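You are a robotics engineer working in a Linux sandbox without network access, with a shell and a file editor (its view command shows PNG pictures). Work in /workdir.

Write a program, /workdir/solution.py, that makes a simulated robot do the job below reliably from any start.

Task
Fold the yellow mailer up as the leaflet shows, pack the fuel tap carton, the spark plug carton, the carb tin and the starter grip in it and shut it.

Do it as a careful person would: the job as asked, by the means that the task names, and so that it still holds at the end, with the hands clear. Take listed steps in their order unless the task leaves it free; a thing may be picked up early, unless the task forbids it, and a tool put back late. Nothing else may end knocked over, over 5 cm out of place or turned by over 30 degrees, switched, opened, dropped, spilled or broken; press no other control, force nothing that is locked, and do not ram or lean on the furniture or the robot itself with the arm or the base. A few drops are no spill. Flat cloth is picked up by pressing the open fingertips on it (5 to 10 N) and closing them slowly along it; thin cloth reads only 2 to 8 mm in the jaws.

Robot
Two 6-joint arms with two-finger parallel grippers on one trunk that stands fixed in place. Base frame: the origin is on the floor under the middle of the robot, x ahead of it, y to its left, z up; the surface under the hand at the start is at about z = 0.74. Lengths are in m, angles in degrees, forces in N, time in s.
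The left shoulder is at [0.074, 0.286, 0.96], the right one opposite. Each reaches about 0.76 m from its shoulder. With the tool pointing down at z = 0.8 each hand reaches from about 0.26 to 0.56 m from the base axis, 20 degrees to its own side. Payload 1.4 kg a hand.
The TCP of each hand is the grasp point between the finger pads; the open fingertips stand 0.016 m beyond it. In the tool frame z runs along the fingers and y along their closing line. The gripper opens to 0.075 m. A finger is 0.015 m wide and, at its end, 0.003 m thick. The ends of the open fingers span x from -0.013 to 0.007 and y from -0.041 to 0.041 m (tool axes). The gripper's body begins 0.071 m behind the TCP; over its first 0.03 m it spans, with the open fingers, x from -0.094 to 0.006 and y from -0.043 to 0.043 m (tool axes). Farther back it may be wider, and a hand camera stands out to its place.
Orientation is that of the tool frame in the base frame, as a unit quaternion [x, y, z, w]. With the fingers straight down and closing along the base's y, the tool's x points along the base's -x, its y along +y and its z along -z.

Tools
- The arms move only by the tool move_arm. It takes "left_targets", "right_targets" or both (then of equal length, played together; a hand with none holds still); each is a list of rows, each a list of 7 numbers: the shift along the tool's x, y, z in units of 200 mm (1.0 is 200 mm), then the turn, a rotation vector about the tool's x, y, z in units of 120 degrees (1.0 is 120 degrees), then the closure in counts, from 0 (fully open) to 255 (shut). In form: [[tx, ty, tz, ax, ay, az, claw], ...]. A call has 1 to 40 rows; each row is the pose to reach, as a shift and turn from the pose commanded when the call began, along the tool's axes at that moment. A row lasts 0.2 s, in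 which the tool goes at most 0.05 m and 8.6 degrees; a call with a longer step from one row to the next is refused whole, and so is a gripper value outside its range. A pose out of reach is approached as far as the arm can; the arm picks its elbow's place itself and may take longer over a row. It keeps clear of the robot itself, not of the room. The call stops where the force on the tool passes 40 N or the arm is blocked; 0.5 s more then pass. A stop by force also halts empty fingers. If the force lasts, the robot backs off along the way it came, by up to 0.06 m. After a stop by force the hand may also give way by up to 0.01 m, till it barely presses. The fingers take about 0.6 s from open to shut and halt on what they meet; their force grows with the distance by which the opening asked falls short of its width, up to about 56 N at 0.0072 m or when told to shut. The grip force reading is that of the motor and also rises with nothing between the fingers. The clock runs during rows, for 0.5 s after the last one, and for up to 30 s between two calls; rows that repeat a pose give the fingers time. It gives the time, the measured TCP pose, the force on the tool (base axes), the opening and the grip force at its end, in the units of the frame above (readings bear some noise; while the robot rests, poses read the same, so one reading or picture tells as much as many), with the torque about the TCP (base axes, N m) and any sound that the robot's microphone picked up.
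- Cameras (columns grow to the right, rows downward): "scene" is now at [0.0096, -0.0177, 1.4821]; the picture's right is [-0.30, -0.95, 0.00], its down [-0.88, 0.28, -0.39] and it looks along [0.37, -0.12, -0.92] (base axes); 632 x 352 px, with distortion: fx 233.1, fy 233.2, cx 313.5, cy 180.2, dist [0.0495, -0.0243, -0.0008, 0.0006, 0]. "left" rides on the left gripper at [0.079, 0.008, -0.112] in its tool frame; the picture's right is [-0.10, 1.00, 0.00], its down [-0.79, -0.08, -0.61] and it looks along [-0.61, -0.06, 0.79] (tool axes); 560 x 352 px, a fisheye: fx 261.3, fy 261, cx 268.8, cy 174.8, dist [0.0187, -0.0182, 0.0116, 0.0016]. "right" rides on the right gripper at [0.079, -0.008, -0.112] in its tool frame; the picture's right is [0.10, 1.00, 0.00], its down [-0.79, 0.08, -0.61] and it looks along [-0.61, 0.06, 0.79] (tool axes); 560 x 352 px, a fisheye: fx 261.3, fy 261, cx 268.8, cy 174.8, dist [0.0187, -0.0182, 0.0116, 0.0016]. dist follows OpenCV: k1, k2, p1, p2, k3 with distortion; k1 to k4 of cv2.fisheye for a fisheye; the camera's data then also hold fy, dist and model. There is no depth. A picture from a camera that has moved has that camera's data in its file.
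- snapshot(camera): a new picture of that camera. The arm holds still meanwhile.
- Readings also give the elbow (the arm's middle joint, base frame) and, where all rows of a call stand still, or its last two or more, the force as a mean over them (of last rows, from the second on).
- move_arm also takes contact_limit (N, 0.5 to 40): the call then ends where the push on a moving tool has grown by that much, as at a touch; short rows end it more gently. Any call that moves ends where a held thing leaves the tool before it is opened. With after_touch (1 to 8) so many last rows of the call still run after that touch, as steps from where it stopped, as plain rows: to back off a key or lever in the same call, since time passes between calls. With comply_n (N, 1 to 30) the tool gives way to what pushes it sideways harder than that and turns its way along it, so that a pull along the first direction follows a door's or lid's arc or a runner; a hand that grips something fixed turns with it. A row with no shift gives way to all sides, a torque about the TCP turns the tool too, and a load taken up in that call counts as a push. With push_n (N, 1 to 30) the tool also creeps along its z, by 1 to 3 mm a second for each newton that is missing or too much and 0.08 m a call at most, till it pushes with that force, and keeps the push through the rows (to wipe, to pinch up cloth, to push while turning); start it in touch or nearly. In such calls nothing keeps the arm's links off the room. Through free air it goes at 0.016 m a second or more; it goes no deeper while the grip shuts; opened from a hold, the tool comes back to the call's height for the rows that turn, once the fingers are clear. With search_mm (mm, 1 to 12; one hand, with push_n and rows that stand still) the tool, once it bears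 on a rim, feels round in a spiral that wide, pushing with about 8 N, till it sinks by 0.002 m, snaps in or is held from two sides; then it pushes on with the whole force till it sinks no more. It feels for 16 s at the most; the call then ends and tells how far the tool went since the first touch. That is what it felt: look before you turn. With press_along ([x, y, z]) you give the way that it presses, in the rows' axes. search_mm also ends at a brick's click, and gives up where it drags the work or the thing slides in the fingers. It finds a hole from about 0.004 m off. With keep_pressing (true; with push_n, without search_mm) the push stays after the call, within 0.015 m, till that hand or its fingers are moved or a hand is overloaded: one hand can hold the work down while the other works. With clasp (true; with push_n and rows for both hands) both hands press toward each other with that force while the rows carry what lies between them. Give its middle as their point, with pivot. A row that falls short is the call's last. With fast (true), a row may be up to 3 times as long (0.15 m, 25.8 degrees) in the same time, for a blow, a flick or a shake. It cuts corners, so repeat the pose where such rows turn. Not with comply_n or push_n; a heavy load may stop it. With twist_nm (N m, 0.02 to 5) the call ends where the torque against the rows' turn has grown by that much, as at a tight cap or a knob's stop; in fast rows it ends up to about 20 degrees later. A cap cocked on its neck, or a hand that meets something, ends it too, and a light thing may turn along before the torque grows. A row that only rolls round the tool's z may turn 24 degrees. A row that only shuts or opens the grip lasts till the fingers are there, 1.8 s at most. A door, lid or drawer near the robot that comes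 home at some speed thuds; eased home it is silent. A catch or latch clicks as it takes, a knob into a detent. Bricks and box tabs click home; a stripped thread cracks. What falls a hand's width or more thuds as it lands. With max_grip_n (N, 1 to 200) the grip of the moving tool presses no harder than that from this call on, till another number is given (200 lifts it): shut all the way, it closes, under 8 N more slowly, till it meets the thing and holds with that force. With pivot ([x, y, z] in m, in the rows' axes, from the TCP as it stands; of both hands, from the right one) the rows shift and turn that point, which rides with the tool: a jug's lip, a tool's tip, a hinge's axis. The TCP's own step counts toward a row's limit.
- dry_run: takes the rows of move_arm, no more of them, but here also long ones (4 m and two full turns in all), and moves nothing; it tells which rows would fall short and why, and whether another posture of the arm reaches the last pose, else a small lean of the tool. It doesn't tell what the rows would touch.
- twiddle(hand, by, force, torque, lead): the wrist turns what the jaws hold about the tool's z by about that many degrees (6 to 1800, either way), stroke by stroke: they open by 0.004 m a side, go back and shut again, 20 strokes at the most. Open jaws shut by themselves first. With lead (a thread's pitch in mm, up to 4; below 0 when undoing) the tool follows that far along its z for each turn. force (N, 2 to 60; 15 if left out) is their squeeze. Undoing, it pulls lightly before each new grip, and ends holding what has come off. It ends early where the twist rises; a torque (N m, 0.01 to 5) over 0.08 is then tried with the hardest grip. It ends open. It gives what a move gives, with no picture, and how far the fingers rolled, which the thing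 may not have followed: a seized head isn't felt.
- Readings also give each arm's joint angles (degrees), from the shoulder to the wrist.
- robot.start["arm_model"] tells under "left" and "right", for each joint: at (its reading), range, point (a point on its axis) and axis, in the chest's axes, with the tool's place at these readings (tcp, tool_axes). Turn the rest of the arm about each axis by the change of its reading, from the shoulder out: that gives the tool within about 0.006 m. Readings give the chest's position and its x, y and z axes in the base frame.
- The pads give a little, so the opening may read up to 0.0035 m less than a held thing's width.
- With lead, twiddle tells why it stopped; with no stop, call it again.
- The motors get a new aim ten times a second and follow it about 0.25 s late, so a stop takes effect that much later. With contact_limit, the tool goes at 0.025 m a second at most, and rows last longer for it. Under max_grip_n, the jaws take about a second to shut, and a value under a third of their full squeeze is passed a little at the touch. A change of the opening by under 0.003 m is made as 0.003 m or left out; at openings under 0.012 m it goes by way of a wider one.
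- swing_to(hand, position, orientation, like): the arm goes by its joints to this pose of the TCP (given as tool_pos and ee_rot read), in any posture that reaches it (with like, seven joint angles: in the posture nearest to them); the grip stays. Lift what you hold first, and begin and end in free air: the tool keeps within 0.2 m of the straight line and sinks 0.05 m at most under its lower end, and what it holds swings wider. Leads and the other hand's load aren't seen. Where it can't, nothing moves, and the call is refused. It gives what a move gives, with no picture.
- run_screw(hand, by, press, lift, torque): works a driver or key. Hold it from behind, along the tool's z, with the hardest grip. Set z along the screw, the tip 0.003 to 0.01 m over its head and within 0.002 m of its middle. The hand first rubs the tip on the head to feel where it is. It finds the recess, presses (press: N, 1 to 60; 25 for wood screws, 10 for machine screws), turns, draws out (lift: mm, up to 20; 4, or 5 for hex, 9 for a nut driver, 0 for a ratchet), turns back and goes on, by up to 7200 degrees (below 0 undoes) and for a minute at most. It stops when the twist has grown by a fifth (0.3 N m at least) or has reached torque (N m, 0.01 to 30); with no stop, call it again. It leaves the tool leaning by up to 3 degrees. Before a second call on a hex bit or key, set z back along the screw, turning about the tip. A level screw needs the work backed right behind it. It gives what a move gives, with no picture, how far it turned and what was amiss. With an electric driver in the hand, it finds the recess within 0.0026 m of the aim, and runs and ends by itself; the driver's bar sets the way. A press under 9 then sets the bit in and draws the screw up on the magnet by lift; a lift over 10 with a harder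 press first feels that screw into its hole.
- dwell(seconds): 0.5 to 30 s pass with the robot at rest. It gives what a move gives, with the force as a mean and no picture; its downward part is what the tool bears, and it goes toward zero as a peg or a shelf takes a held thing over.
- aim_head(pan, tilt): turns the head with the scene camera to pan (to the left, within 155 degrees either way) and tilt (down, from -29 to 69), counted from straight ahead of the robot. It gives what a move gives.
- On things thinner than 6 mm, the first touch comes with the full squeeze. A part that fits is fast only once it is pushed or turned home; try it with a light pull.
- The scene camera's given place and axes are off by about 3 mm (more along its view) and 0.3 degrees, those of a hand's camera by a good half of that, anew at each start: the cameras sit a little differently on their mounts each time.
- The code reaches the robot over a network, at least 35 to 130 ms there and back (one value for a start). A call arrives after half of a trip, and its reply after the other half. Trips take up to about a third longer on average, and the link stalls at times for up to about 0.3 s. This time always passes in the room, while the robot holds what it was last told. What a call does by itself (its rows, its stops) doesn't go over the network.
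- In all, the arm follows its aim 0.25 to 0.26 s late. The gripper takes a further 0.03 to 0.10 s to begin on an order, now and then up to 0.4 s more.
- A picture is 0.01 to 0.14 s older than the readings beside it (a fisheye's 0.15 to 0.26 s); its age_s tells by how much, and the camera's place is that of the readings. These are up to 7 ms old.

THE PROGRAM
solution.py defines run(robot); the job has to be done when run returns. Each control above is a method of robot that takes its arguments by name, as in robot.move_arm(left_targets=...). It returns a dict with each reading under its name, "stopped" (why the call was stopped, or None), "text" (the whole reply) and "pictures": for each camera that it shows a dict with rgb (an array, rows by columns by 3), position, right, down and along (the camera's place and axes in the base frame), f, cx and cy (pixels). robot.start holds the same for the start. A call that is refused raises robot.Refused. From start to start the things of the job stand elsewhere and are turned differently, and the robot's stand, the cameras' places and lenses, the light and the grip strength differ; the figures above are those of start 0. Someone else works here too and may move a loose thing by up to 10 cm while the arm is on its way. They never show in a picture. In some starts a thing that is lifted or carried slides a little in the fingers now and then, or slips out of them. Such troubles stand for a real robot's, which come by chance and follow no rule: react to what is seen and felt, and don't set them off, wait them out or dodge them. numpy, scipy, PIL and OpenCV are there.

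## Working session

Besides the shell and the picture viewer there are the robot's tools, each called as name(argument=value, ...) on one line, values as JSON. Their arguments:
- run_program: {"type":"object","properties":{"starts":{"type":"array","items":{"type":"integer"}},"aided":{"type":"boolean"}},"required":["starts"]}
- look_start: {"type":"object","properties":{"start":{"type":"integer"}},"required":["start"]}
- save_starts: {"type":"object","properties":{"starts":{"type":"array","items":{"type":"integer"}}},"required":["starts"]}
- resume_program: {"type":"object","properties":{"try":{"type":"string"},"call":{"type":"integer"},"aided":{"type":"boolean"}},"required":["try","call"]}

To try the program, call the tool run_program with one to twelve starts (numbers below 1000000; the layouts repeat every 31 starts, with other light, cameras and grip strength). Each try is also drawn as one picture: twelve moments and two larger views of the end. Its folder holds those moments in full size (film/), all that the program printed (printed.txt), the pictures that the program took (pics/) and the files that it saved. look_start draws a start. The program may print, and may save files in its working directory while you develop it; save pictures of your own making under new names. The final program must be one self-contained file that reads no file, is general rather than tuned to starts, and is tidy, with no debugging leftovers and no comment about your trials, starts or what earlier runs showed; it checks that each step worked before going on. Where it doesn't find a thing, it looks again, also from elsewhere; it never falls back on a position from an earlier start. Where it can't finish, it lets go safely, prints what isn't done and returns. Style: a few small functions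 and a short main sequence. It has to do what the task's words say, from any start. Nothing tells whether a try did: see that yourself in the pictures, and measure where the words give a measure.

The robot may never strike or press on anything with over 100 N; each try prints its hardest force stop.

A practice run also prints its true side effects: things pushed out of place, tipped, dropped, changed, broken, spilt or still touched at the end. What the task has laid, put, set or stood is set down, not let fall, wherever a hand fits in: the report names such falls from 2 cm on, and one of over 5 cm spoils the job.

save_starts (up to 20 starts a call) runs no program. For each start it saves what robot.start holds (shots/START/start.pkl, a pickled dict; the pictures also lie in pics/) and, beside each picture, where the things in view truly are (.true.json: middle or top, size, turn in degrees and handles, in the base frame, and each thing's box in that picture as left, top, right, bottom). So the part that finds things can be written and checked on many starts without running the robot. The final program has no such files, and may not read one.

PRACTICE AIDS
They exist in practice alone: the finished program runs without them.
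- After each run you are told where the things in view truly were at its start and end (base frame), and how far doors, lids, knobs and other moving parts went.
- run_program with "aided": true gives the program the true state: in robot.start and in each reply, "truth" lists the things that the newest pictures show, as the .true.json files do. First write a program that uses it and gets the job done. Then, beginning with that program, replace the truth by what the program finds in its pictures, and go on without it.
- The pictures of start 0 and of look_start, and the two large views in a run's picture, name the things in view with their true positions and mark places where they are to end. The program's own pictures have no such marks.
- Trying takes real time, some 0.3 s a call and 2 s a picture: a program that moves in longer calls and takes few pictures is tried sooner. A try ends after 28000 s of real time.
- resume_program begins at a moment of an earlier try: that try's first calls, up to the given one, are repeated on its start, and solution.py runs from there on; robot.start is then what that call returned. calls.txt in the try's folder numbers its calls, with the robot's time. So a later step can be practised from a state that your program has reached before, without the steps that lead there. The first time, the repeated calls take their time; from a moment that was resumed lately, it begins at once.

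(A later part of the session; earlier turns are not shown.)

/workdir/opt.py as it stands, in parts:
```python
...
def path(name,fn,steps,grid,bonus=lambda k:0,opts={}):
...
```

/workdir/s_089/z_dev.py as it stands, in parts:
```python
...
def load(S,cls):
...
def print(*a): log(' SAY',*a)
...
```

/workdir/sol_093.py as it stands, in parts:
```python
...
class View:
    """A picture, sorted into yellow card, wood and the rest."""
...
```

```bash
cd /workdir; cat s/z_dev.py; cat m.py mk.sh fin.sh ls.sh lv.sh; cat ed.py; cat aside.py; cat col.py
```

```text
import pickle,glob,os,time
_LOG=open('log.txt','w')
def log(*a): _LOG.write(' '.join(map(str,a))+'\n'); _LOG.flush()
np.set_printoptions(precision=1,suppress=True,linewidth=200)
TN={'front wall':'front','back wall':'back','lid':'lid','tuck flap':'tuck'}
for _n,_s in SIDE.items():
    for _a,_b in (('front ear','front ear'),('back ear','back ear'),('outer wall','outer'),('wall top','top'),('inner wall','inner'),('lid wing','wing')): TN[_n+' '+_a]=(_b,_s)
def sh(n): return n if isinstance(n,str) else 'LR'[n[1]<0]+{'front ear':'Fe','back ear':'Be'}.get(n[0],n[0][0])
def I(v): return '['+' '.join(str(int(round(x))) for x in v)+']'
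def apart(a, b): return (np.linalg.norm(a[:, None, :3] - b[:, :3], axis=2) - a[:, 3:] - b[:, 3]).min()
class Count:
    def __init__(s,r,n=0): s.r=r; s.n=n; s.start=r.start; s.Refused=r.Refused; s.t=0; s.truth={}; s.keep=[]
    def __getattr__(s,k):
        def f(**kw):
            s.n+=1
            try: r=getattr(s.r,k)(**kw)
            except s.Refused as e: log('   REFUSED',k,str(e)[:150]); raise
            if k=='swing_to': log('  . swing',s.n,round(r['time']-s.t,1),r['stopped'] or '')
            s.t=r.get('time',s.t); s.last=r
            if k=='snapshot':
                for t in r.get('truth',()): s.truth[t['name']]=t
            for l in r.get('text','').split('\n'):
                if any(w in l for w in ('click','thud','crack','out of reach','as far as','left the tool')): log('   TEXT',s.n,l[-110:])
            return r
        return f
def true_state(truth):
    T={t['name'][14:]:t for t in truth if t['name'].startswith('yellow mailer')}
    ang={TN[n]:t['now'] for n,t in T.items() if n in TN}
    def incl(n):
        a=np.array(T[n]['axis']); a*=np.sign(a[2]) or 1; r=np.degrees(np.arctan2(a[2],np.hypot(*a[:2])*np.sign(a[0]))); return 0 if r>178 else r
    if '' in T and T['']['tilt']<3:
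        for n in T:
            if 'back ear' in n and 'back' not in ang: ang['back']=incl(n)
            if 'front ear' in n and 'front' not in ang: ang['front']=180-incl(n) if incl(n)>1 else 0
        for n in T:
            if 'wing' in n and 'back' in ang and 'lid' not in ang: ang['lid']=incl(n)-ang['back']
    box=None
    if '' in T: t=T['']; box=on_table(1000*t['centre'][0],1000*t['centre'][1],t['yaw']+90)
    return box,ang,T
PICS=[]; FROM=''
class DevRig(Rig):
    gauge=None; said={}; verbose=True
    def move(s,ways,pace=8,base=None,straight=True,**kw):
        try: Rig.move(s,ways,pace,base,straight,**kw)
        except Trouble as e:
            log('STOP',s.robot.n,str(e)[:300],*[(I(s.where(k)),round(s.arms[k].width,1)) for k in ways]); raise
        if straight and s.verbose:
            for side,w in ways.items():
                a=s.arms[side]; T=s.place(side,w[-1],base).pose; m=[1,-side,1]
                log('  .',s.robot.n,'LR'[side<0],I(w[-1].pose[:3,3]),'e',I((a.tips(a.q)-T)[:3,3]@s.box[:3,:3]*m),'w',round(a.width))
    def play(s,rows,**kw):
        near=np.array([999.,999,999])
        for row in rows[::2]+rows[-1:]:
            O=[a.outline(a.nominal(row.get(k,a.aim)[0]),row.get(k,a.aim)[2]) for k,a in s.arms.items()]; B=np.vstack(O)
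            near=np.minimum(near,(apart(*O),off_stand(B),999 if s.room is None else (s.clearance(B)-B[:,3]).min()))
        if near.min()<8: log('   near',s.robot.n,I(near))
        return Rig.play(s,rows,**kw)
    def pictures(s,*cams):
        s.robot.truth={}; V=Rig.pictures(s,*cams); s.V=V; return V
    def look(s,expected=(),**k):
        before=(s.eye.state.copy(),s.box)
        try: Rig.look(s,expected,**k)
        finally: s.report(expected,before)
    def confirm(s,V):
        m=s.eye.misfit(V)
        if s.room is None and m>0.04: log(f' survey mis{m:.2f}')
        Rig.confirm(s,V)
    def report(s,expected=(),before=None):
        box,ang,T=true_state(s.robot.truth.values()); o=''
        if box is not None:
            if s.gauge is None: s.gauge=s.box@inv(box); log('gauge',place_of(s.box)-place_of(box))
            o='err'+I(place_of(inv(s.gauge@box)@s.box))+(f" tilt{T['']['tilt']}" if T['']['tilt']>1 else '')
        w=[f"{sh(n)}={a:.0f}"+(f"/{ang[n]:.0f}" if n in ang else '') for n,a in s.angles.items() if n in dict(expected) or abs(a-ang.get(n,a))>5 or abs(s.said.get(n,0)-ang.get(n,a))>3]
        s.said={n:ang.get(n,a) for n,a in s.angles.items()}
        log(f' look{len(PICS)} c{s.robot.n}',I(place_of(s.box)),o,f'mis{s.eye.misfit(s.V):.2f}',*w)
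        PICS.append(dict(pics={n:pack_pic(v.picture) for n,v in s.V.items()},poses={n:v.pose for n,v in s.V.items()},truth=list(s.robot.truth.values()),q={k:a.q for k,a in s.arms.items()},before=before,expected=dict(expected),state=s.eye.state.copy()))
    def peek(s,*cams):
        s.pictures(*cams); box,ang,T=true_state(s.robot.truth.values())
        log(' peek c%d'%s.robot.n,'' if box is None else 'box'+I(place_of(inv(s.box)@s.gauge@box))+f" tilt{T['']['tilt']}",*[f'{sh(n)}={a:.0f}' for n,a in ang.items() if abs(a-s.said.get(n,0))>1.2]); s.said.update(ang)
def pack_pic(p): return {**p,'rgb':cv2.imencode('.png',p['rgb'])[1]}
_spot=spot
def spot(item,views,points):
    f,p=_spot(item,views,points); t=RIG.robot.truth.get(item.name); o=''
    if t and p is not None:
        e=place_of(inv((RIG.gauge if RIG.gauge is not None else np.eye(4))@on_table(1000*t['centre'][0],1000*t['centre'][1],t['yaw']))@p); e[2]=(e[2]+90)%180-90; o='err'+I(e)
    log(' spot',RIG.robot.n,item.name[:5],f'{f:.2f}','' if p is None else I(place_of(p)),o); return f,p
_cg=choose_grasp
def choose_grasp(rig,item):
    r=_cg(rig,item)
    if r[1][1:]!=(15,0) or r[1][0]%180 and item is not TIN: log(' grasp',r)
    return r
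def dump(rig):
    d={k:v for k,v in rig.__dict__.items() if k not in('robot','arms','V','eye','places')}
    return pickle.loads(pickle.dumps(dict(t=rig.robot.t,n=rig.robot.n,rig=d,places={i.name:p for i,p in rig.places.items()},state=rig.eye.state,cov=rig.eye.cov,arms={k:a.__dict__ for k,a in rig.arms.items()})))
def load(S,cls):
    rig=cls.__new__(cls); rig.__dict__.update(S['rig']); rig.arms={}
    if 'known' not in S['rig']: rig.known={**chain(1,90,82,97),**chain(-1,90,82,97),'front':89,'back':90,**{(e,k):90 for e in ('front ear','back ear') for k in BOTH}} if S['stage']>13 else {}
    if 'worked' not in S['rig']:
        rig.worked={n for n,a in rig.angles.items() if a>10}; rig.load=None
        if S['stage']>13: S['stage']+=1
    for k,d in S['arms'].items(): rig.arms[k]=a=Arm.__new__(Arm); a.__dict__.update(d)
    rig.eye=Tracker(rig.arms.values()); rig.eye.state[:]=S['state']; rig.eye.cov=S['cov']; rig.places={i:S['places'][i.name] for i in ITEMS if i.name in S['places']}
    return rig
def dev_run(robot,stages):
    global RIG
    if 'arm_model' in robot.start and robot.start['time']<0.01: rig=DevRig(Count(robot)); first=0
    else:
        S=min([s for f in sorted(glob.glob('/workdir/runs/%s*/st.pkl'%FROM))[::-1] for s in pickle.load(open(f,'rb'))],key=lambda s:abs(s['t']-robot.start['time'])); log('resume dt',S['t']-robot.start['time'])
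        rig=load(S,DevRig); rig.robot=Count(robot,S['n']); first=S['stage']
    RIG=rig; states=[]
    try:
        for i,(goal,check,actions) in list(enumerate(stages))[first:]:
            def chk(rig):
                ok=check(rig)
                if not ok: log(' CHECK FAILED')
                return ok
            if not carry_out(rig,chk,actions): raise Trouble(goal)
            rig.wait()
            log(f'== {i} {goal} c{rig.robot.n} t{rig.robot.t:.0f}')
            states.append(dict(dump(rig),stage=i+1))
    except Trouble as e: log('TROUBLE',e); rig.robot.snapshot(camera='scene')
    except Exception:
        import traceback; log('TROUBLE CRASH'); log(traceback.format_exc()[-700:])
    finally:
        pickle.dump(states,open('st.pkl','wb')); pickle.dump(PICS,open('pics.pkl','wb'))
def print(*a): log(' SAY',*a)
_survey=survey
def survey2(rig): _survey(rig); rig.report(); log('edge',round(rig.edge),'work',I(place_of(work_place(rig))))
STEPS[0]=step('survey',STEPS[0][1],survey2)
def run(robot):
    T={}
    for c in ('scene','left','right'):
        r=robot.snapshot(camera=c)
        for t in r.get('truth',()): T[t['name']]=t
    box,ang,_=true_state(T.values())
    log(*[f'{sh(n)}={a:.1f}' for n,a in ang.items()])
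    for n,t in T.items():
        if 'mailer' not in n or n[-3:] in ('lid','all','lap','ler'): log(n,np.array(t.get('centre',t.get('top')))*1000,t.get('yaw'),t.get('tilt'))
    for k in ('right_tool_pos','right_force','right_grip_width','left_tool_pos'): log(k,np.array(robot.start[k])*(1 if 'force' in k else 1000))
cat s/[a-y]_*.py s/z_dev.py m.py > solution.py; python3 -m py_compile solution.py
cat /workdir/s/[a-y]_*.py > /workdir/solution.py; python3 -c "import sys; sys.path.insert(0,'/workdir'); import solution" && wc -l /workdir/solution.py
# ls.sh RUNPREFIX: only the troubles of each run
for d in $(ls -d /workdir/runs/$1*); do echo "## $(basename $d): $(awk '/^== /{s=$2+1; t=$NF} /SAY|FAILED|TROUBLE|REFUSED|thud|crack|as far as|Error/{printf "[%d]%s |",s,substr($0,1,110)} END{print " last",s-1,t}' $d/log.txt | tr -s ' ' | cut -c1-${2:-700})"; done
# lv.sh RUN STEP [maxchars]: all log lines of that step
sed -n "/^== $(($2-1)) /,/^== $2 /p" $(ls -d /workdir/runs/$1 /workdir/runs/$1* 2>/dev/null|sort|head -1)/log.txt | sed 's/; the commanded pose is now the measured one//; s/(the readings are from after the stop)//; s/array//; s/^  \. //; s/ e \[/e[/' | grep -v '^==' | tr -s ' ' | tr '\n' '|' | cut -c1-${3:-3000}; echo
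def sub(f,*pairs):
    f='/workdir/'+(f if '.' in f else __import__('glob').glob('/workdir/s/'+f+'_*')[0][9:]); s=open(f).read()
    for a,b in zip(pairs[::2],pairs[1::2]):
        assert s.count(a)==1,(s.count(a),a); s=s.replace(a,b)
    open(f,'w').write(s)
def fn(f,name,new):
    "replaces a top-level function"
    import re
    f=__import__('glob').glob('/workdir/s/'+f+'_*')[0]; s=open(f).read()
    m=re.search(r'^def '+name+r'\(.*?(?=\n\n\n|\n?\Z)',s,re.S|re.M); assert m,name
    open(f,'w').write(s[:m.start()]+new.strip('\n')+s[m.end():] if new else s[:m.start()]+s[m.end()+3:])
"aside.py: plays clear_table offline for each layout"
import sys,pickle,glob,os,re
src=''.join(open(f).read() for f in sorted(glob.glob('/workdir/s/*.py')))
runs={}
for d in sorted(glob.glob('/workdir/runs/0[89]*/st.pkl')):
    try: S=[s for s in pickle.load(open(d,'rb')) if s['stage']==1]
    except Exception: continue
    m=re.search(r'start(\d+)',d)
    if S and m: runs[int(m[1])%31]=S[0]
os.makedirs('/tmp/dry',exist_ok=True); os.chdir('/tmp/dry'); exec(src); del print
choose_grasp=_cg
class Dry(Rig):
    def can_go(s,*a,**k): return True
    def travel(s,*a,**k): pass
def pick(rig,item):
    side,g=choose_grasp(rig,item); OUT.append(f'{item.name[:4]}{I(place_of(rig.places[item])[:2])}p{g[1]}'+(f'l{g[2]}' if g[2] else ''))
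    return side,moved(jaws(item,*g),opening=0)
def set_down(rig,side,item,point,at): rig.places[item]=at; OUT[-1]+='>'+I(place_of(at)[:2])
def find_again(*a): return True
def finish(*a): pass
for k,S in sorted(runs.items()):
    if sys.argv[1:] and str(k) not in sys.argv[1:]: continue
    rig=load(S,Dry); OUT=[]
    try: clear_table(rig)
    except Trouble as e: OUT.append(str(e))
    P=np.array([p[:2,3] for p in rig.places.values()]); D=np.linalg.norm(P[:,None]-P,axis=2)+999*np.eye(4)
    print(k,'e%d'%rig.edge,'min%d'%D.min(),*OUT,'|',*[f'{g[1]}/{g[2]}' for i in ITEMS for g in [choose_grasp(rig,i)[1]] if g[2] or g[1] not in (0,15)])
"col.py RUNS: the yellow measure of wood and card by camera"
import glob,sys,cv2,numpy as np
def feats(f):
    im=cv2.imread(f)[...,::-1].astype(np.float32)
    r,g,b=np.log(cv2.GaussianBlur(im,(0,0),0.7)+4).transpose(2,0,1)
    warm=(r-b>0.45)&(r-g>-0.1)&(r>3.1)&(r-g<0.8)
    return 2.3*g-1.3*r-b-0.44,warm,r,g,b
if __name__=='__main__':
  for d in sorted(sum((glob.glob(f'runs/{a}*') for a in sys.argv[1:]),[])):
    o=[]
    for cam in ('scene','left','right'):
        F=sorted(glob.glob(f'{d}/pics/*_{cam}.png'),key=lambda f:int(f.split('/')[-1].split('_')[0]))
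        if len(F)<30: continue
        y,w,r,g,b=feats(F[3]); m=np.median(y[w]); c=y[w&(y>m+0.3)]
        y2,w2,*_=feats(F[-3]); m2=np.median(y2[w2])
        o.append(f'{cam[0]}: wood {m:5.2f} {m2:5.2f} card {np.median(c):4.2f} rg {np.median((r-g)[w]):.2f}')
    if o: print(d[-4:],' | '.join(o))
```

```bash
cd /workdir; cat s/g_flat.py
```

```text
# ---- The flat blank, its front and back walls ----

TOUR = [tip(330, -160, 120), tip(310, -210, 100, 0, 12, 50), tip(370, -190, 100, 0, 0, 58), tip(370, -210, 140, 55, 15, 22),
        tip(370, -220, 110, 90, 28, -5), tip(420, -230, 160, 90, 18, -25), tip(330, -200, 110, 90, 0, 5),
        tip(390, -230, 130, 40, 28, 10), tip(340, -150, 120, -20, 15, 25)]


def table_edge(view):
    """How near to the robot the table is plainly seen."""
    strip = grid(270, 0, 260, 500, 3)
    light = np.median(top_view(view, [view.red * view.warm], strip)[0], axis=1)
    return strip[light < light[-10:].mean() - 0.4, 0, 0].max(initial=180)


def leaflet_map(views):
    """The part of the far side of the table that shows as wood or card in none of these scene pictures."""
    lights = [top_view(view, [view.red * view.warm], GRID)[0] for view in views]
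    bare = np.any([light > np.percentile(light, 75) - 0.6 for light in lights], axis=0)
    blobs, _ = ndimage.label(~bare & (GRID[..., 0] > 480))
    return ndimage.binary_fill_holes(np.isin(blobs, np.setdiff1d(blobs[-1], 0)))


def survey(rig):
    """Looks at the flat blank from many postures, which calibrates the arms, and finds the items and the leaflet."""
    rig.eye = Tracker(rig.arms.values())
    rig.travel(BOTH, ASIDE, base=TABLE)
    rig.call('aim_head', pan=0, tilt=62)
    rig.eye.find(rig.pictures('scene')['scene'])
    views = []
    for point in [ASIDE] + TOUR:
        rig.travel(BOTH, point, base=TABLE)
        pictures = rig.pictures('scene', 'left', 'right')
        rig.eye.calibrate(pictures)
        rig.confirm(pictures)
        views.append(pictures)
    rig.box, rig.edge = rig.eye.box, min(table_edge(views[0]['scene']), rig.eye.mailer()[0][:, 0].min() + 40)
    rig.room = 3 * ndimage.distance_transform_edt(~leaflet_map([each['scene'] for each in views]))
    for item in ITEMS:
        fit, rig.places[item] = spot(item, [view for each in views for view in each.values()], GRID)
        if fit < 0.1:
            search(rig, item)


def clear_table(rig):
    """Moves aside each item that lies where the folding needs room."""
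    for item in sorted(ITEMS, key=lambda item: -abs(rig.places[item][1, 3])):
        if in_the_way(rig, item):
            put_aside(rig, item)
    finish(rig, {})


def between(a, b, share):
    """A place of the mailer on the way from one to another."""
    middle = shift(90)
    return nudge(a @ middle, share * gap(a @ middle, b @ middle)) @ inv(middle)


def drag(rig, goal, spots, **tilt):
    """Presses a fingertip of each hand on the card at these spots of the mailer and slides it to the goal."""
    def point(side, share, z, push=0, pull=0):
        x, y, _ = apply(between(rig.box, goal, share), spots[side])
        way = unit(apply(goal, spots[side]) - apply(rig.box, spots[side])) * [1, -side, 0]
        return tip(x, -side * y, z, force=push * (pull * way - EZ), **tilt)

    rig.move({side: [point(side, 0, 60)] for side in BOTH}, 30, TABLE, straight=False)
    rig.move({side: [point(side, 0, 12), point(side, 0, 3), point(side, 0, 3, 8.5)] for side in BOTH}, 5, TABLE)
    rig.move({side: [point(side, share, 3, 8.5, 0.45) for share in np.linspace(0, 1, 5)] for side in BOTH}, 6, TABLE)
    rig.move({side: [point(side, 1, 3, 4), point(side, 1, 3), point(side, 1, 60)] for side in BOTH}, 6, TABLE)
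    rig.box = goal


def awkwardness(rig, goal):
    """How badly the flat blank would lie there for raising the back wall, and how near it would come to the leaflet."""
    yaw = place_of(goal)[2]
    rims = np.vstack(RIMS)[::3]
    gaps = [rig.clearance(apply(between(rig.box, goal, share), rims)).min() for share in np.linspace(0, 1, 5)]
    ahead = apply(goal, (-82, 20, 0))[0] - max(262, rig.edge + 30)
    return (abs(ahead) / (4 if ahead < 0 else 15) + abs(apply(goal, (90, 0, 0))[1]) / 50 + abs(yaw) / 6
            + max(0, 20 - gaps[-1]) / 2 + max(0, min(15, gaps[0]) - min(gaps)) / 2)


def better_places(rig):
    """Clearly better places for the flat blank that one drag can reach, the best first."""
    now = place_of(rig.box)[2]
    yaws = {np.clip(yaw, now - most, now + most) for yaw in (0, 8, 16) for most in (20, 35)}
    goals = [on_table(x, y, yaw) @ shift(-90) for x in range(405, 496, 10) for y in range(0, 121, 20) for yaw in yaws]
    costs = np.array([awkwardness(rig, goal) for goal in goals])
    return [goals[i] for i in np.argsort(costs)[:(costs < awkwardness(rig, rig.box) - 2).sum()]]


FLAPS = np.array([(x, side * y, 0) for x, y in ((-98, 40), (-98, 132), (0, 200), (0, 135), (98, 132), (205, 122), (286, 40)) for side in BOTH])


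def drag_spot(rig, side, goal):
    """The flap farthest to a hand's side on which it can go along to the goal, if there is one."""
    x, y, _ = apply(between(rig.box, goal, 0.5), FLAPS).T
    for flap in FLAPS[np.argsort(abs(x - 370) - side * y)[:5]]:
        ends = [apply(at, flap) for at in (rig.box, goal)]
        if all(end[0] > rig.edge + 20 and fits(rig, side, tip(end[0], -side * end[1], 3, pitch=5, lean=10), TABLE) for end in ends):
            return flap


def square_up(rig):
    """Slides and turns the flat blank until its lid points away from the robot."""
    for _ in range(7):
        for goal in better_places(rig)[:30]:
            spots = {side: drag_spot(rig, side, goal) for side in BOTH}
            if all(at is not None for at in spots.values()):
                drag(rig, goal, spots, pitch=5, lean=10)
                finish(rig, {})
                break
        else:
            return


def hold_down(rig, x, y, force, **tilt):
    """Presses the right hand's fingertips on the card: at this spot, or as much farther out as the robot's body asks."""
    def point(out, z, push=0):
        return tip(x + out, y, z, force=-push * EZ, **tilt)

    out = next((out for out in (0, 6, 12, 18) if rig.can_go(RIGHT, point(out, 70), point(out - 3, 2, force), base=rig.box)), 0)
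    rig.travel(RIGHT, point(out, 70))
    rig.go(RIGHT, point(out, 12), point(out, 2), point(out, 2, force), pace=5)


def moment(angle, rest=0):
    """The torque (N mm) that holds the front or back wall at this angle, when it would spring back to rest."""
    def fresh(angle):
        return 210 * np.interp(angle, (0, 20, 55, 180), (0, 1.4, 2.1, 2.4))

    return fresh(angle) if rest < 1 else np.clip(fresh(rest / 0.6) * (angle - rest) / (rest / 0.6 - rest), 0, fresh(angle))


def finish(rig, expected):
    """Takes the hands away from the mailer and looks at it."""
    rig.park()
    rig.look(expected)


def bend_ear(rig, push):
    """Lifts the left back ear by its edge, pushing on that with this force."""
    def edge(y, z, force=(0, 0, 0)):
        return tip(92, y, z, lean=15, opening=30, finger=-1, force=force)

    def bent(angle):
        cos, sin, lifting = np.cos(np.radians(angle)), np.sin(np.radians(angle)), min(1, angle / 15)
        return edge(-104.9 - 60 * cos, 1.5 + 60 * sin, (0, push * cos + lifting * sin, lifting * cos - push * sin))

    hold_down(rig, 50, 45, 16, lean=28, pitch=18, yaw=-20)
    rig.travel(LEFT, edge(-178, 40))
    rig.go(LEFT, edge(-178, 10))
    rig.go(LEFT, edge(-176, 1, (0, 0, -4)), edge(-176, 1, (0, 4, -4)), edge(-161, 1, (0, push - 0.5, -4)), edge(-165, 1, (0, push, -2)),
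           *map(bent, (10, 20, 30, 42)), pace=3)
    rig.wait(2)
    rig.go(LEFT, moved(bent(42)), edge(-190, 45))
    rig.lift(RIGHT)
    finish(rig, {('back ear', LEFT): 14})


def curl_ear(rig):
    """Curls up the left back ear, so that a finger can get under the blank."""
    for push in (4.5, 5.7, 6.5):
        if rig.angles['back ear', LEFT] < 9:
            bend_ear(rig, push)
    if rig.angles['back ear', LEFT] < 5:
        raise Trouble('the ear has not curled up')


def wedge(x, y, z, force=(0, 0, 0), opening=55, lean=55):
    """One finger laid low, to go under the card."""
    return tip(x, y, z, pitch=12, lean=lean, opening=opening, finger=-1, force=force)


def start_front(rig):
    """Creases the front wall: holds it down and lifts the rest of the blank."""
    def under(y, z):
        return wedge(112, y, z, lean=65)

    def lifting(angle, share=1):
        pose = turn(-EY, angle, (-66.5, 0, 1.5))
        return wedge(*apply(pose, (112, -96, 2)), pose[:3, 2] * share * (moment(angle) / 178 + 0.6), lean=65)

    def holding(angle, force):
        return tip(*apply(panel_poses({'front': angle})['front'], (-82, 20, 2 + angle / 12)), 90, 10, -8, force=-force * EZ)

    hold_down(rig, -82, 20, 18, yaw=90, pitch=10, lean=-8)
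    rig.travel(LEFT, under(-180, 40))
    rig.go(LEFT, under(-180, 12))
    rig.go(LEFT, under(-175, 3), under(-112, 3), under(-94, 4), pace=4)
    rig.go(LEFT, *map(lifting, np.linspace(10, 67, 7)))
    rig.wait(12)
    rig.move({LEFT: [lifting(55, 0.6), lifting(40, 0.3), lifting(28, 0.2), lifting(14, 0.2), lifting(0, 0)],
              RIGHT: [holding(0, 12), holding(0, 5), holding(10, 5), holding(22, 5), holding(34, 5)]})
    rig.go(LEFT, under(-180, 5), under(-195, 40))
    rig.lift(RIGHT)
    finish(rig, {'front': 33, ('back ear', LEFT): 17})


def start_back(rig):
    """Creases the back wall from underneath."""
    def under(angle, y=-95, rest=0, push=2, opening=55):
        pose = panel_poses({'back': angle})['back']
        return wedge(*apply(pose, (118, y, 1)), pose[:3, :3] @ (0, push, moment(angle, rest) / 51.5), opening)

    hold_down(rig, 50, 45, 16, lean=28, pitch=18, yaw=-20)
    rig.travel(LEFT, wedge(118, -182, 40))
    rig.go(LEFT, wedge(118, -182, 12))
    rig.go(LEFT, wedge(118, -178, 4), wedge(118, -130, 3), wedge(118, -105, 4, (0, 2, 0)), wedge(118, -95, 5, (0, 4, 0)),
           *map(under, (15, 30, 45, 62)), pace=4)
    rig.wait(2)
    rig.go(LEFT, under(30, -100, 30, 0, 68), under(22, -185, 30, 0, 75), moved(under(22, -200, opening=75), z=30), pace=6)
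    rig.lift(RIGHT)
    finish(rig, {'back': 30, 'lid': 0, ('back ear', LEFT): 17})


def behind_lid(angle, radius, y, rest, pull=0, lean=62, pitch=-9):
    """The fingertips behind the lid, pushing it and the back wall to this angle."""
    torque = moment(angle, rest)
    at = apply(panel_poses({'back': angle, 'lid': torque * (1 - 63 / radius) / 15})['lid'], (66.5 + radius, y, -4))
    out = unit((at - (66.5, 0, 0)) * (1, 0, 1))
    return tip(*at, pitch=pitch, lean=lean, force=np.cross(out, EY) * torque / radius - out * pull)


def raise_back(rig):
    """Pushes the back wall past upright by the lid."""
    rest = rig.angles['back']
    hold_down(rig, -18, 25, 18, yaw=90, lean=-24, pitch=22)
    rig.travel(LEFT, behind_lid(rest - 10, 110, -185, rest))
    rig.go(LEFT, behind_lid(rest - 10, 110, -122, rest), behind_lid(rest, 110, -115, rest))
    for angle, radius, y, pull in ((35, 110, -104, 0), (50, 108, -95, 1), (65, 100, -85, 2.5), (80, 95, -75, 3),
                                   (95, 90, -70, 3), (108, 88, -70, 2)):
        if angle > rest:
            rig.go(LEFT, behind_lid(angle, radius, y, rest, pull))
    rig.follow(LEFT, *[rig.aim(LEFT)] * 2)
    rig.wait(10)
    rig.go(LEFT, behind_lid(92, 90, -70, 64), behind_lid(76, 95, -80, 64), behind_lid(54, 110, -95, 64), behind_lid(50, 110, -190, 64))
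    rig.lift(RIGHT, 70)
    finish(rig, {'back': 62, 'lid': 2})


def overbend_back(rig):
    """Bends the back wall far enough over that it springs back to upright."""
    now, rest = rig.angles['back'], max(58, rig.angles['back'])
    rig.travel(RIGHT, tip(0, -210, 120, lean=22))
    hold_down(rig, 20, -183, 20, lean=22)
    rig.travel(LEFT, behind_lid(now - 12, 125, -195, rest, 0, 66, -8))
    rig.go(LEFT, behind_lid(now - 10, 135, -70, rest, 0, 66, -8), behind_lid(rest, 135, -65, rest, 0, 66, -8))
    for angle, radius, y, pull, lean in ((80, 135, -60, 0.5, 66), (92, 125, -50, 1.5, 66), (104, 112, -40, 2.5, 62), (116, 100, -30, 3.5, 56),
                                         (128, 90, -15, 4, 45), (138, 82, -5, 3.5, 38), (146, 78, 0, 2, 33)):
        if angle > rest:
            rig.go(LEFT, behind_lid(angle, radius, y, rest, pull, lean, -8), pace=6)
    rig.wait(30)
    rig.go(LEFT, *[behind_lid(angle, radius, y, 90, 0, lean, -8) for angle, radius, y, lean in (
        (135, 86, -5, 40), (120, 100, -25, 54), (105, 115, -40, 62), (90, 130, -65, 66), (75, 130, -90, 66), (70, 130, -190, 66))])
    rig.lift(RIGHT, 60)
    finish(rig, {'back': 86, 'lid': 2})


def work_place(rig):
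    """Where the mailer is to stand for the rest of the job: straight ahead, or as far to the left and as near as the leaflet asks."""
    places = [on_table(x, y) for x in (418, 402) for y in range(0, 71, 10)]
    return max(places, key=lambda at: min(45, rig.clearance(apply(at, [(130, -100, 0), (130, -200, 0), (85, -290, 0)])).min()))


def off(rig, goal):
    """Whether the mailer stands noticeably off this place."""
    miss = place_of(inv(goal) @ rig.box)
    return abs(miss[0]) > 10 or abs(miss[1]) > 15 or abs(miss[2]) > 4


def slide_to(rig, goal):
    """Slides the mailer by its two flat side walls."""
    for _ in range(3):
        if off(rig, goal):
            rig.travel(BOTH, tip(-20, -230, 110, lean=15))
            drag(rig, goal, {side: (0, side * 195, 0) for side in BOTH}, lean=15)
            rig.travel(BOTH, tip(-30, -220, 130, lean=25))
            finish(rig, {})


def slide_to_work_place(rig):
    if not rig.holder:
        slide_to(rig, work_place(rig))


def draw_near(rig):
    """Slides the mailer towards the robot, so that a hand can get behind the lid."""
    x, y, yaw = place_of(rig.box)
    slide_to(rig, on_table(max(318, rig.edge + 45), y, yaw))
```

```bash
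cd /workdir; cat s/h_walls.py; cat mont.py inside.py
```

```text
# ---- The ears and the side walls ----

def on_front(angle, opening=0, lean=None, above=0, press=0):
    """The jaws round the front wall at this angle."""
    at = apply(panel_poses({'front': angle})['front'], (-100.5, -70, 3))
    return tip(*at + above * EZ, 90, 28, angle - 90 if lean is None else lean, opening, -1, -press * EZ)


def let_go_of_front(rig):
    side, rig.holder = rig.holder, None
    if side:
        loose = moved(rig.aim(side), opening=36)
        rig.go(side, loose, loose)
        rig.go(side, moved(loose, 0, -10, 55), pace=10)
        rig.park(side)


def hold_front(rig, side):
    """Pinches the front wall, stands it upright and holds the mailer down by it."""
    if rig.holder == side:
        return
    if rig.holder:
        point = tip(-67.5, -70, 35, yaw=90, pitch=28, opening=36)
        rig.travel(side, moved(point, -15, -60, 90), moved(point, 0, -10, 55))
        rig.go(side, point, moved(point, opening=0), moved(point, opening=0), max_grip_n=200)
        rig.move({side: [on_front(93, press=10)], -side: [moved(rig.aim(-side), opening=36)]}, 4)
        let_go_of_front(rig)
    else:
        angle = rig.angles['front']
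        lean, opening, end = max(angle - 90, -25), np.interp(angle, (30, 60), (32, 40)), max(angle, 65)
        point = on_front(angle, opening, lean, 4)
        rig.travel(side, moved(point, -25, -60, 90), moved(point, -20, 0, 42))
        rig.go(side, point, pace=5)
        rig.go(side, on_front(angle, opening / 2 + 3, lean, 3), on_front((angle + end) / 2, opening / 3, lean, press=2),
               *[on_front(end, 0, lean, press=4)] * 2, pace=4, max_grip_n=200)
        rig.go(side, on_front(93, press=10), pace=4)
    rig.holder = side
    if rig.arms[side].width < 1.5:
        raise Trouble('the front wall is not in the jaws')
    rig.look()


def on_ear(rig, name, angle, x, rest=0, **hand):
    """The fingertips on the outside of an ear at this angle."""
    pose = panel_poses({'front': 90, 'back': rig.angles['back'], (name, RIGHT): angle})[name, RIGHT]
    return tip(*apply(pose, (x, -150.9, -3)), force=pose[:3, 2] * np.clip((angle - rest) / 25, 0, 2), **hand)


def fold_back_ear(rig, side):
    """Pushes a back ear round until it springs back to square."""
    def push(angle, rest=0):
        return on_ear(rig, 'back ear', angle, 103, rest,
                      pitch=np.interp(angle, (60, 90), (38, 52)), lean=np.interp(angle, (60, 120), (56, 0)))

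    hold_front(rig, -side)
    rig.travel(side, moved(push(-30), -40, -80, 50), moved(push(-30), 0, -60, 20))
    rig.go(side, push(-30), *map(push, range(-10, 156, 15)))
    rig.wait(15)
    rig.go(side, *[push(angle, 100) for angle in range(135, 50, -20)], pace=10)
    rig.go(side, moved(push(55), -40, -50, 60), pace=15)
    rig.park(side)
    rig.look({('back ear', side): 90, 'back': rig.angles['back'] - 4})


def fold_front_ear(rig, side):
    """Pushes a front ear round and squeezes it against its wall, so that it springs back to square."""
    def push(angle, opening=72, rest=0):
        return on_ear(rig, 'front ear', angle, -97, rest, yaw=90, pitch=40, opening=opening, finger=-1)

    hold_front(rig, -side)
    rig.travel(side, moved(push(-25), 0, -30, 80))
    rig.go(side, push(-25), *map(push, range(0, 121, 15)), push(140, 50), push(160, 24))
    rig.wait(10)
    rig.go(side, push(140, 50, 100), *[push(angle, rest=100) for angle in range(115, 50, -20)], pace=10)
    rig.go(side, moved(push(55), 0, -40, 70), pace=15)
    rig.park(side)
    rig.look({('front ear', side): 90})


def chain(side, outer, top, inner):
    """The angles of a side wall's three creases."""
    return {('outer', side): outer, ('top', side): top, ('inner', side): inner}


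def on_chain(outer, top, inner, push=0, opening=0, lean=55, radius=37, depth=3):
    """A fingertip behind a side wall's end. With no opening given, the other finger stays outside the outer wall."""
    pose = panel_poses(chain(RIGHT, outer, top, inner))['inner', RIGHT]
    at, force = apply(pose, (-8, -178.1 - radius, -depth)), pose[:3, 2] * push
    if opening is None:
        opening, force = (at[1] + 110) / np.cos(np.radians(lean)), (0, 2.5, -push)
    return tip(*at, pitch=25, lean=lean, opening=opening, finger=1, force=force)


def raise_chain(rig, side, lifted, lowered):
    """Gets under a flat side wall while the other hand lifts the mailer, swings it upright and lets it spring back."""
    def under(y, z=3):
        return tip(-35, y, z, pitch=15, lean=55)

    rig.travel(side, under(-270, 70))
    rig.go(-side, lifted, pace=4)
    rig.go(side, under(-262, 8), under(-258), under(-224), pace=5)
    rig.move({side: [on_chain(16, 0, 0, 0.5), on_chain(22, 3, 3, 1.5)], -side: lowered}, 5)
    rig.look(chain(side, 22, 3, 3))
    if rig.angles['outer', side] < 10:
        raise Trouble('the finger is not under the side wall')
    rig.go(side, *[on_chain(angle, bend, bend, push)
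                   for angle, bend, push in ((30, 7, 2), (45, 9, 2.4), (60, 10, 2.7), (75, 10, 3), (90, 11, 3.2))])
    rig.go(side, on_chain(70, 6, 6, 1), on_chain(50, 4, 4), on_chain(36, 4, 4), moved(on_chain(36, 4, 4), 0, -30, 60), pace=10)
    rig.park(side)


def on_wall(opening=0, z=28, press=0, roll=0):
    """The jaws round a rolled side wall."""
    point = tip(-8, -105, z, pitch=25, opening=opening, force=-press * EZ)
    return point._replace(pose=turn(EX, roll, (0, -110, 0)) @ point.pose)


def roll_chain(rig, side):
    """Stands a raised side wall upright, then rolls it over the ears and down between the jaws."""
    def lean_front(angle):
        if rig.holder:
            rig.go(rig.holder, on_front(angle, press=10), pace=4)

    rig.travel(side, moved(on_chain(32, 4, 4), 0, -40, 40))
    rig.go(side, on_chain(32, 4, 4), on_chain(48, 5, 5, 0.5), on_chain(62, 8, 8, 1.5, 70), on_chain(75, 10, 10, 2.5, 70))
    lead = rig.follow(side, on_chain(90, 12, 12, 3.3, 70), on_chain(90, 30, 15, 4, 70, 47), on_chain(90, 45, 15, 4, 70, 39), gain=0.7)
    lean_front(86)
    lead = rig.follow(side, on_chain(90, 60, 15, 4, 64, 30, 39), on_chain(90, 75, 15, 3.5, None, 20, 42),
                      on_chain(90, 88, 15, 3.5, None, 17, 44), gain=0.7, lead=lead)
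    lean_front(90)
    rig.follow(side, *[on_chain(90, 88, inner, push, None, lean, 44, 1)
                       for inner, push, lean in ((22, 4, 16), (34, 5, 12), (47, 6, 8), (62, 7, 4), (77, 8, 0))], gain=0.7, lead=lead)


def seat_wall(rig, side):
    """Squeezes a rolled wall flat, then strokes it downwards until both of its tabs have clicked into their slots."""
    before = rig.clicks
    for grip, lean in ((10, -7), (12, -10), (15, -12), (20, -7)):
        rig.go(side, tip(-8, -104, 20, 0, 25, -4, 22, force=-2 * EZ), *[tip(-8, -106, 21, 0, 25, lean, 0)] * 2, pace=3, max_grip_n=45)
        if rig.arms[side].width < 16:
            rig.go(side, on_wall(0, 22), on_wall(0, 22), max_grip_n=grip)
            rig.go(side, on_wall(0, 20, 1.4 * grip), on_wall(0, 14, 1.4 * grip), on_wall(0, 16), pace=4)
        if rig.clicks >= before + 2:
            break
        rig.go(side, on_wall(24, 20))
    if rig.arms[side].width > 28:
        raise Trouble('the side wall has jammed')
    rig.go(side, on_wall(30, 16), on_wall(30, 100))


def inspect_wall(rig, side):
    """A wall that stays upright once it is let go has latched, and fixes the creases that it encloses."""
    finish(rig, {**chain(side, 90, 82, 97), 'front': 89, 'back': 90})
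    if rig.angles['outer', side] > 80:
        rig.known.update({**chain(side, 90, 82, 97), ('front ear', side): 90, ('back ear', side): 90, 'front': 89, 'back': 90})
        rig.look()


def raise_right_wall(rig):
    hold_front(rig, LEFT)
    held = rig.aim(LEFT)
    raise_chain(rig, RIGHT, moved(held, z=28), [moved(held, z=5), held])
    rig.look({**chain(RIGHT, 48, 5, 5), 'back': rig.angles['back'] - 5})


def nudge_back(rig):
    """Brings the back wall upright again by a touch on the lid's wing."""
    def touch(x, y=-135):
        return tip(x, y, 122, yaw=45, lean=30, pitch=48)

    rig.travel(RIGHT, touch(110, -230), touch(128, -185))
    rig.go(RIGHT, touch(128), touch(95), touch(76), pace=5)
    rig.wait(3)
    rig.go(RIGHT, touch(95), touch(100, -190), pace=6)


def roll_right_wall(rig):
    hold_front(rig, LEFT)
    nudge_back(rig)
    roll_chain(rig, RIGHT)
    seat_wall(rig, RIGHT)
    let_go_of_front(rig)
    inspect_wall(rig, RIGHT)


def hold_wall(rig, side):
    rig.travel(side, on_wall(30, 100))
    rig.go(side, on_wall(30), on_wall(), on_wall(press=6), max_grip_n=20)


def let_go_of_wall(rig, side):
    rig.go(side, on_wall(), on_wall(30), on_wall(30, 100))


def lean_lid_back(rig):
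    """Bends the lid back a little, so that its wing is clear of the left wall."""
    def push(angle, force=0):
        return tip(*apply(panel_poses({'back': 90, 'lid': angle})['lid'], (215, -40, 4)), yaw=25, pitch=45,
                   force=(force, 0, force * np.sin(np.radians(angle))))

    hold_wall(rig, RIGHT)
    rig.travel(LEFT, push(20))
    rig.go(LEFT, push(0), push(-15, 2), push(-36, 3.5))
    rig.wait(2)
    rig.go(LEFT, push(-15), push(10), pace=10)
    let_go_of_wall(rig, RIGHT)
    finish(rig, {'lid': -8})


def raise_left_wall(rig):
    hold_wall(rig, RIGHT)
    raise_chain(rig, LEFT, on_wall(roll=6), [on_wall(roll=1), on_wall(press=8)])
    let_go_of_wall(rig, RIGHT)
    finish(rig, chain(LEFT, 48, 5, 5))


def roll_left_wall(rig):
    hold_wall(rig, RIGHT)
    roll_chain(rig, LEFT)
    seat_wall(rig, LEFT)
    let_go_of_wall(rig, RIGHT)
    inspect_wall(rig, LEFT)


def carry(rig, goal):
    """Moves the made-up mailer by its two side walls."""
    rig.travel(BOTH, on_wall(30, 100))
    rig.go(BOTH, on_wall(30), on_wall(), on_wall(), on_wall(z=31), max_grip_n=20)
    rig.box = goal
    rig.go(BOTH, on_wall(z=31), on_wall(press=2), pace=5)
    let_go_of_wall(rig, BOTH)
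    finish(rig, {})


def carry_to_work_place(rig):
    goal = work_place(rig) @ shift(-5)
    if off(rig, goal):
        carry(rig, goal)
import sys,cv2,glob,numpy as np,os
# mont.py RUNPREFIX idx... (picture indices in pics/, python slices allowed)  -> v/a.png
def mont(files,cols=3,s=1.0,out='v/a.png',crop=None):
    ims=[]
    for f in files:
        im=cv2.imread(f)
        if 'scene' not in f and '/film/' not in f: im=im[::-1,::-1].copy()
        else:
            im=im[:,36:596].copy() if crop is None else cv2.resize(im[crop[1]:crop[3],crop[0]:crop[2]],(560,352),interpolation=cv2.INTER_CUBIC)
        im=cv2.resize(im,(560,352))
        cv2.putText(im,os.path.basename(f)[:-4],(5,20),0,0.6,(255,0,0),2); ims.append(im)
    while len(ims)%cols: ims.append(np.zeros_like(ims[0]))
    o=np.vstack([np.hstack(ims[i:i+cols]) for i in range(0,len(ims),cols)])
    cv2.imwrite(out,cv2.resize(o,None,fx=s,fy=s,interpolation=cv2.INTER_CUBIC if s>1 else cv2.INTER_AREA))
if __name__=='__main__':
    d=sorted(glob.glob(f'runs/{sys.argv[1]}*'))[-1]; fs=sorted(glob.glob(d+'/pics/*.png'))[(0 if "resumed" else 3):]
    sel=[]; kw={}
    for a in sys.argv[2:]:
        if '=' in a: k,v=a.split('='); kw[k]=eval(v)
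        elif ':' in a: sel+=eval(f'fs[{a}]')
        else: sel.append(fs[int(a)])
    mont(sel,**kw)
"inside.py RUN: for each try, the box before shutting and at the end, from the scene camera"
import glob,sys,json,cv2,numpy as np
tiles=[]
for d in sorted(glob.glob(f'runs/{sys.argv[1]}*')):
    F=sorted(glob.glob(d+'/pics/*_scene.png'),key=lambda f:int(f.split('/')[-1].split('_')[0]))
    col=[]
    for f in (F[-2],F[-1]):
        im=cv2.imread(f)[110:250,235:385]; col.append(cv2.resize(im,None,fx=1.7,fy=1.7,interpolation=cv2.INTER_CUBIC))
    t=np.vstack(col); cv2.putText(t,d.split('start')[1],(4,18),0,0.6,(255,255,255),2); tiles.append(t)
n=(len(tiles)+1)//2
tiles+=[0*tiles[0]]*(2*n-len(tiles))
cv2.imwrite('v/a.png',np.vstack([np.hstack(tiles[:n]),np.hstack(tiles[n:])]))
```

```bash
cd /workdir; cat runs/093_start3015/printed.txt; ls runs/093_start3015/pics | sort -n | tail -30 | tr '\n' ' '; tail -30 runs/093_start3015/calls.txt | cut -c1-150; python3 - <<'E'
import sys,glob,json,cv2,numpy as np
sys.path.insert(0,'/workdir')
import sol_093 as S
F=sorted(glob.glob('/workdir/runs/093_start3015/pics/*.png'),key=lambda f:int(f.split('/')[-1].split('_')[0]))
tiles=[]
for f in F[-3:]:
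    p=json.load(open(f[:-4]+'.json')); p['rgb']=cv2.imread(f)[...,::-1]
    print(f,[k for k in p])
    v=S.View(p)
    im=cv2.resize(cv2.imread(f),(560,352)); vo=cv2.resize(np.uint8(127+127*v.vote),(560,352),interpolation=0)
    tiles.append(np.vstack([im,cv2.cvtColor(vo,cv2.COLOR_GRAY2BGR)]))
cv2.imwrite('/workdir/v/a.png',np.hstack(tiles))
E
```

```text
the mailer does not look as it should
the mailer does not look as it should
the mailer does not look as it should
the mailer does not look as it should
Not done: fold in the left wing, fold in the right wing, shut the lid
596_left.json 596_left.png 597_right.json 597_right.png 602_scene.json 602_scene.png 603_left.json 603_left.png 604_right.json 604_right.png 608_scene.json 608_scene.png 609_left.json 609_left.png 614_scene.json 614_scene.png 615_left.json 615_left.png 616_right.json 616_right.png 620_scene.json 620_scene.png 621_left.json 621_left.png 626_scene.json 626_scene.png 627_left.json 627_left.png 628_right.json 628_right.png 562 1178.1 s snapshot
563 1178.2 s snapshot
564 1178.2 s snapshot
565 1183.9 s move_arm
566 1189.7 s move_arm
567 1190.8 s dwell
568 1190.8 s snapshot
569 1190.9 s snapshot
570 1195.2 s move_arm
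571 1199.2 s move_arm
572 1202.6 s move_arm
573 1203.7 s dwell
574 1203.8 s snapshot
575 1204.0 s snapshot
576 1204.0 s snapshot
577 1209.1 s move_arm
578 1215.1 s move_arm
579 1216.2 s dwell
580 1216.3 s snapshot
581 1216.3 s snapshot
582 1220.6 s move_arm
583 1224.6 s move_arm
584 1228.5 s move_arm
585 1229.6 s dwell
586 1229.7 s snapshot
587 1229.8 s snapshot
588 1229.8 s snapshot
589 1234.9 s move_arm
590 1238.1 s move_arm
591 1239.5 s move_arm
/workdir/runs/093_start3015/pics/626_scene.png ['position', 'right', 'down', 'along', 'f', 'cx', 'cy', 'fy', 'dist', 'model', 'age_s', 'rgb']
/workdir/runs/093_start3015/pics/627_left.png ['position', 'right', 'down', 'along', 'f', 'cx', 'cy', 'fy', 'dist', 'model', 'age_s', 'rgb']
/workdir/runs/093_start3015/pics/628_right.png ['position', 'right', 'down', 'along', 'f', 'cx', 'cy', 'fy', 'dist', 'model', 'age_s', 'rgb']
```

View /workdir/v/a.png

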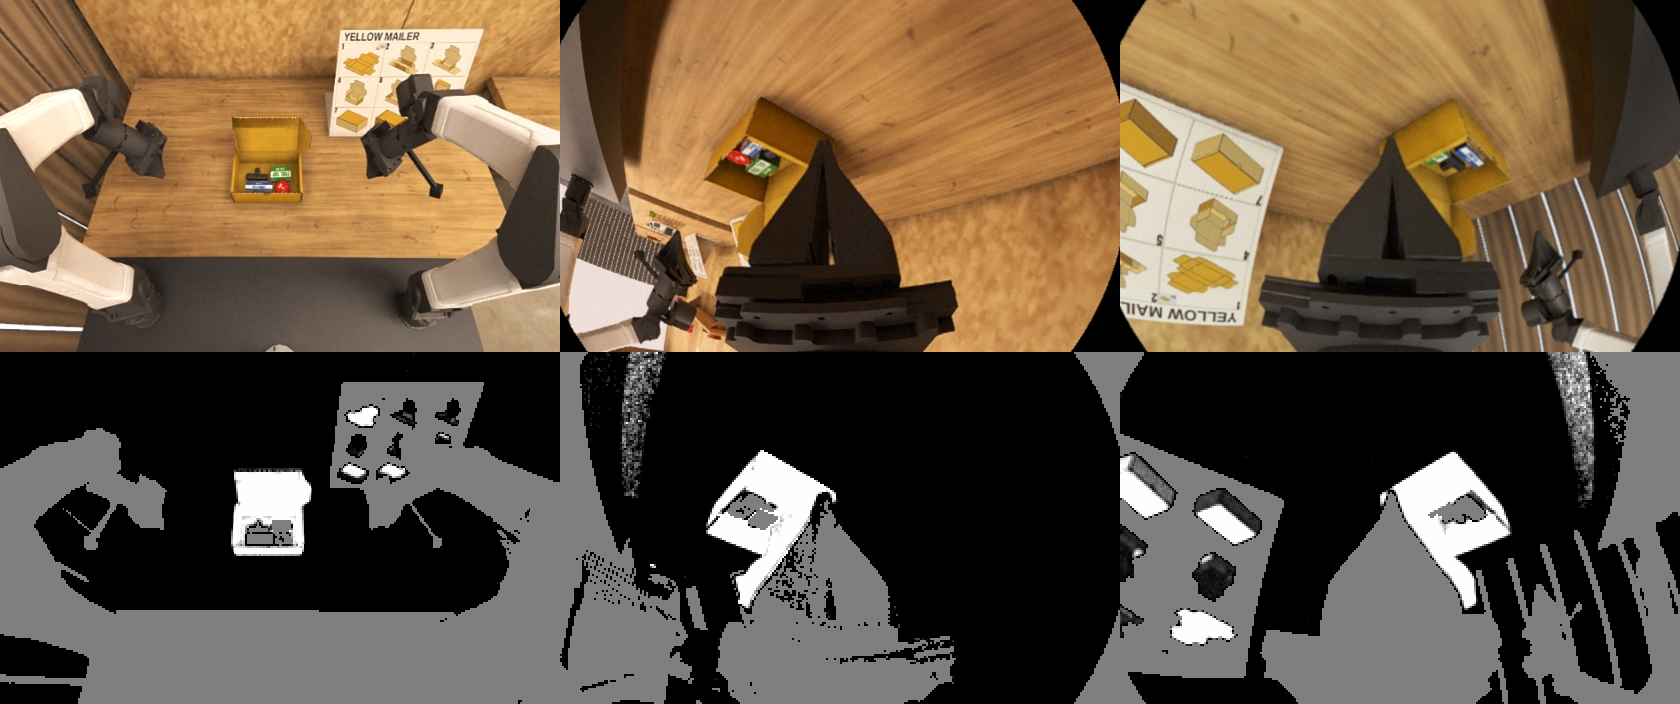

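```bash
cd /workdir; python3 - <<'E'
import sys,glob,json,cv2,numpy as np
sys.path.insert(0,'/workdir')
import sol_093 as S
tiles=[]
for n in ('587_left','596_left','603_left','609_left'):
    f=f'/workdir/runs/093_start3015/pics/{n}.png'
    p=json.load(open(f[:-4]+'.json')); p['rgb']=cv2.imread(f)[...,::-1]
    v=S.View(p)
    im=cv2.resize(cv2.imread(f),(560,352)); vo=cv2.resize(np.uint8(127+127*v.vote),(560,352),interpolation=0)
    tiles.append(np.vstack([im,cv2.cvtColor(vo,cv2.COLOR_GRAY2BGR)])[:,80:480])
    r=p['rgb'][200:260,215:255].reshape(-1,3); print(n,np.percentile(r,[10,50,90],axis=0))
cv2.imwrite('/workdir/v/a.png',np.hstack(tiles))
E
sed -n '590,640p' runs/093_start3015/calls.txt | awk '{printf "%s %s|",$1,$4}'
```

```text
587_left [[32. 20. 11.]
 [35. 23. 14.]
 [38. 26. 17.]]
596_left [[38. 24. 13.]
 [43. 29. 18.]
 [46. 32. 21.]]
603_left [[37. 24. 12.]
 [41. 28. 17.]
 [44. 31. 20.]]
609_left [[35. 22. 12.]
 [39. 26. 16.]
 [42. 29. 19.]]
590 move_arm|591 move_arm|
```

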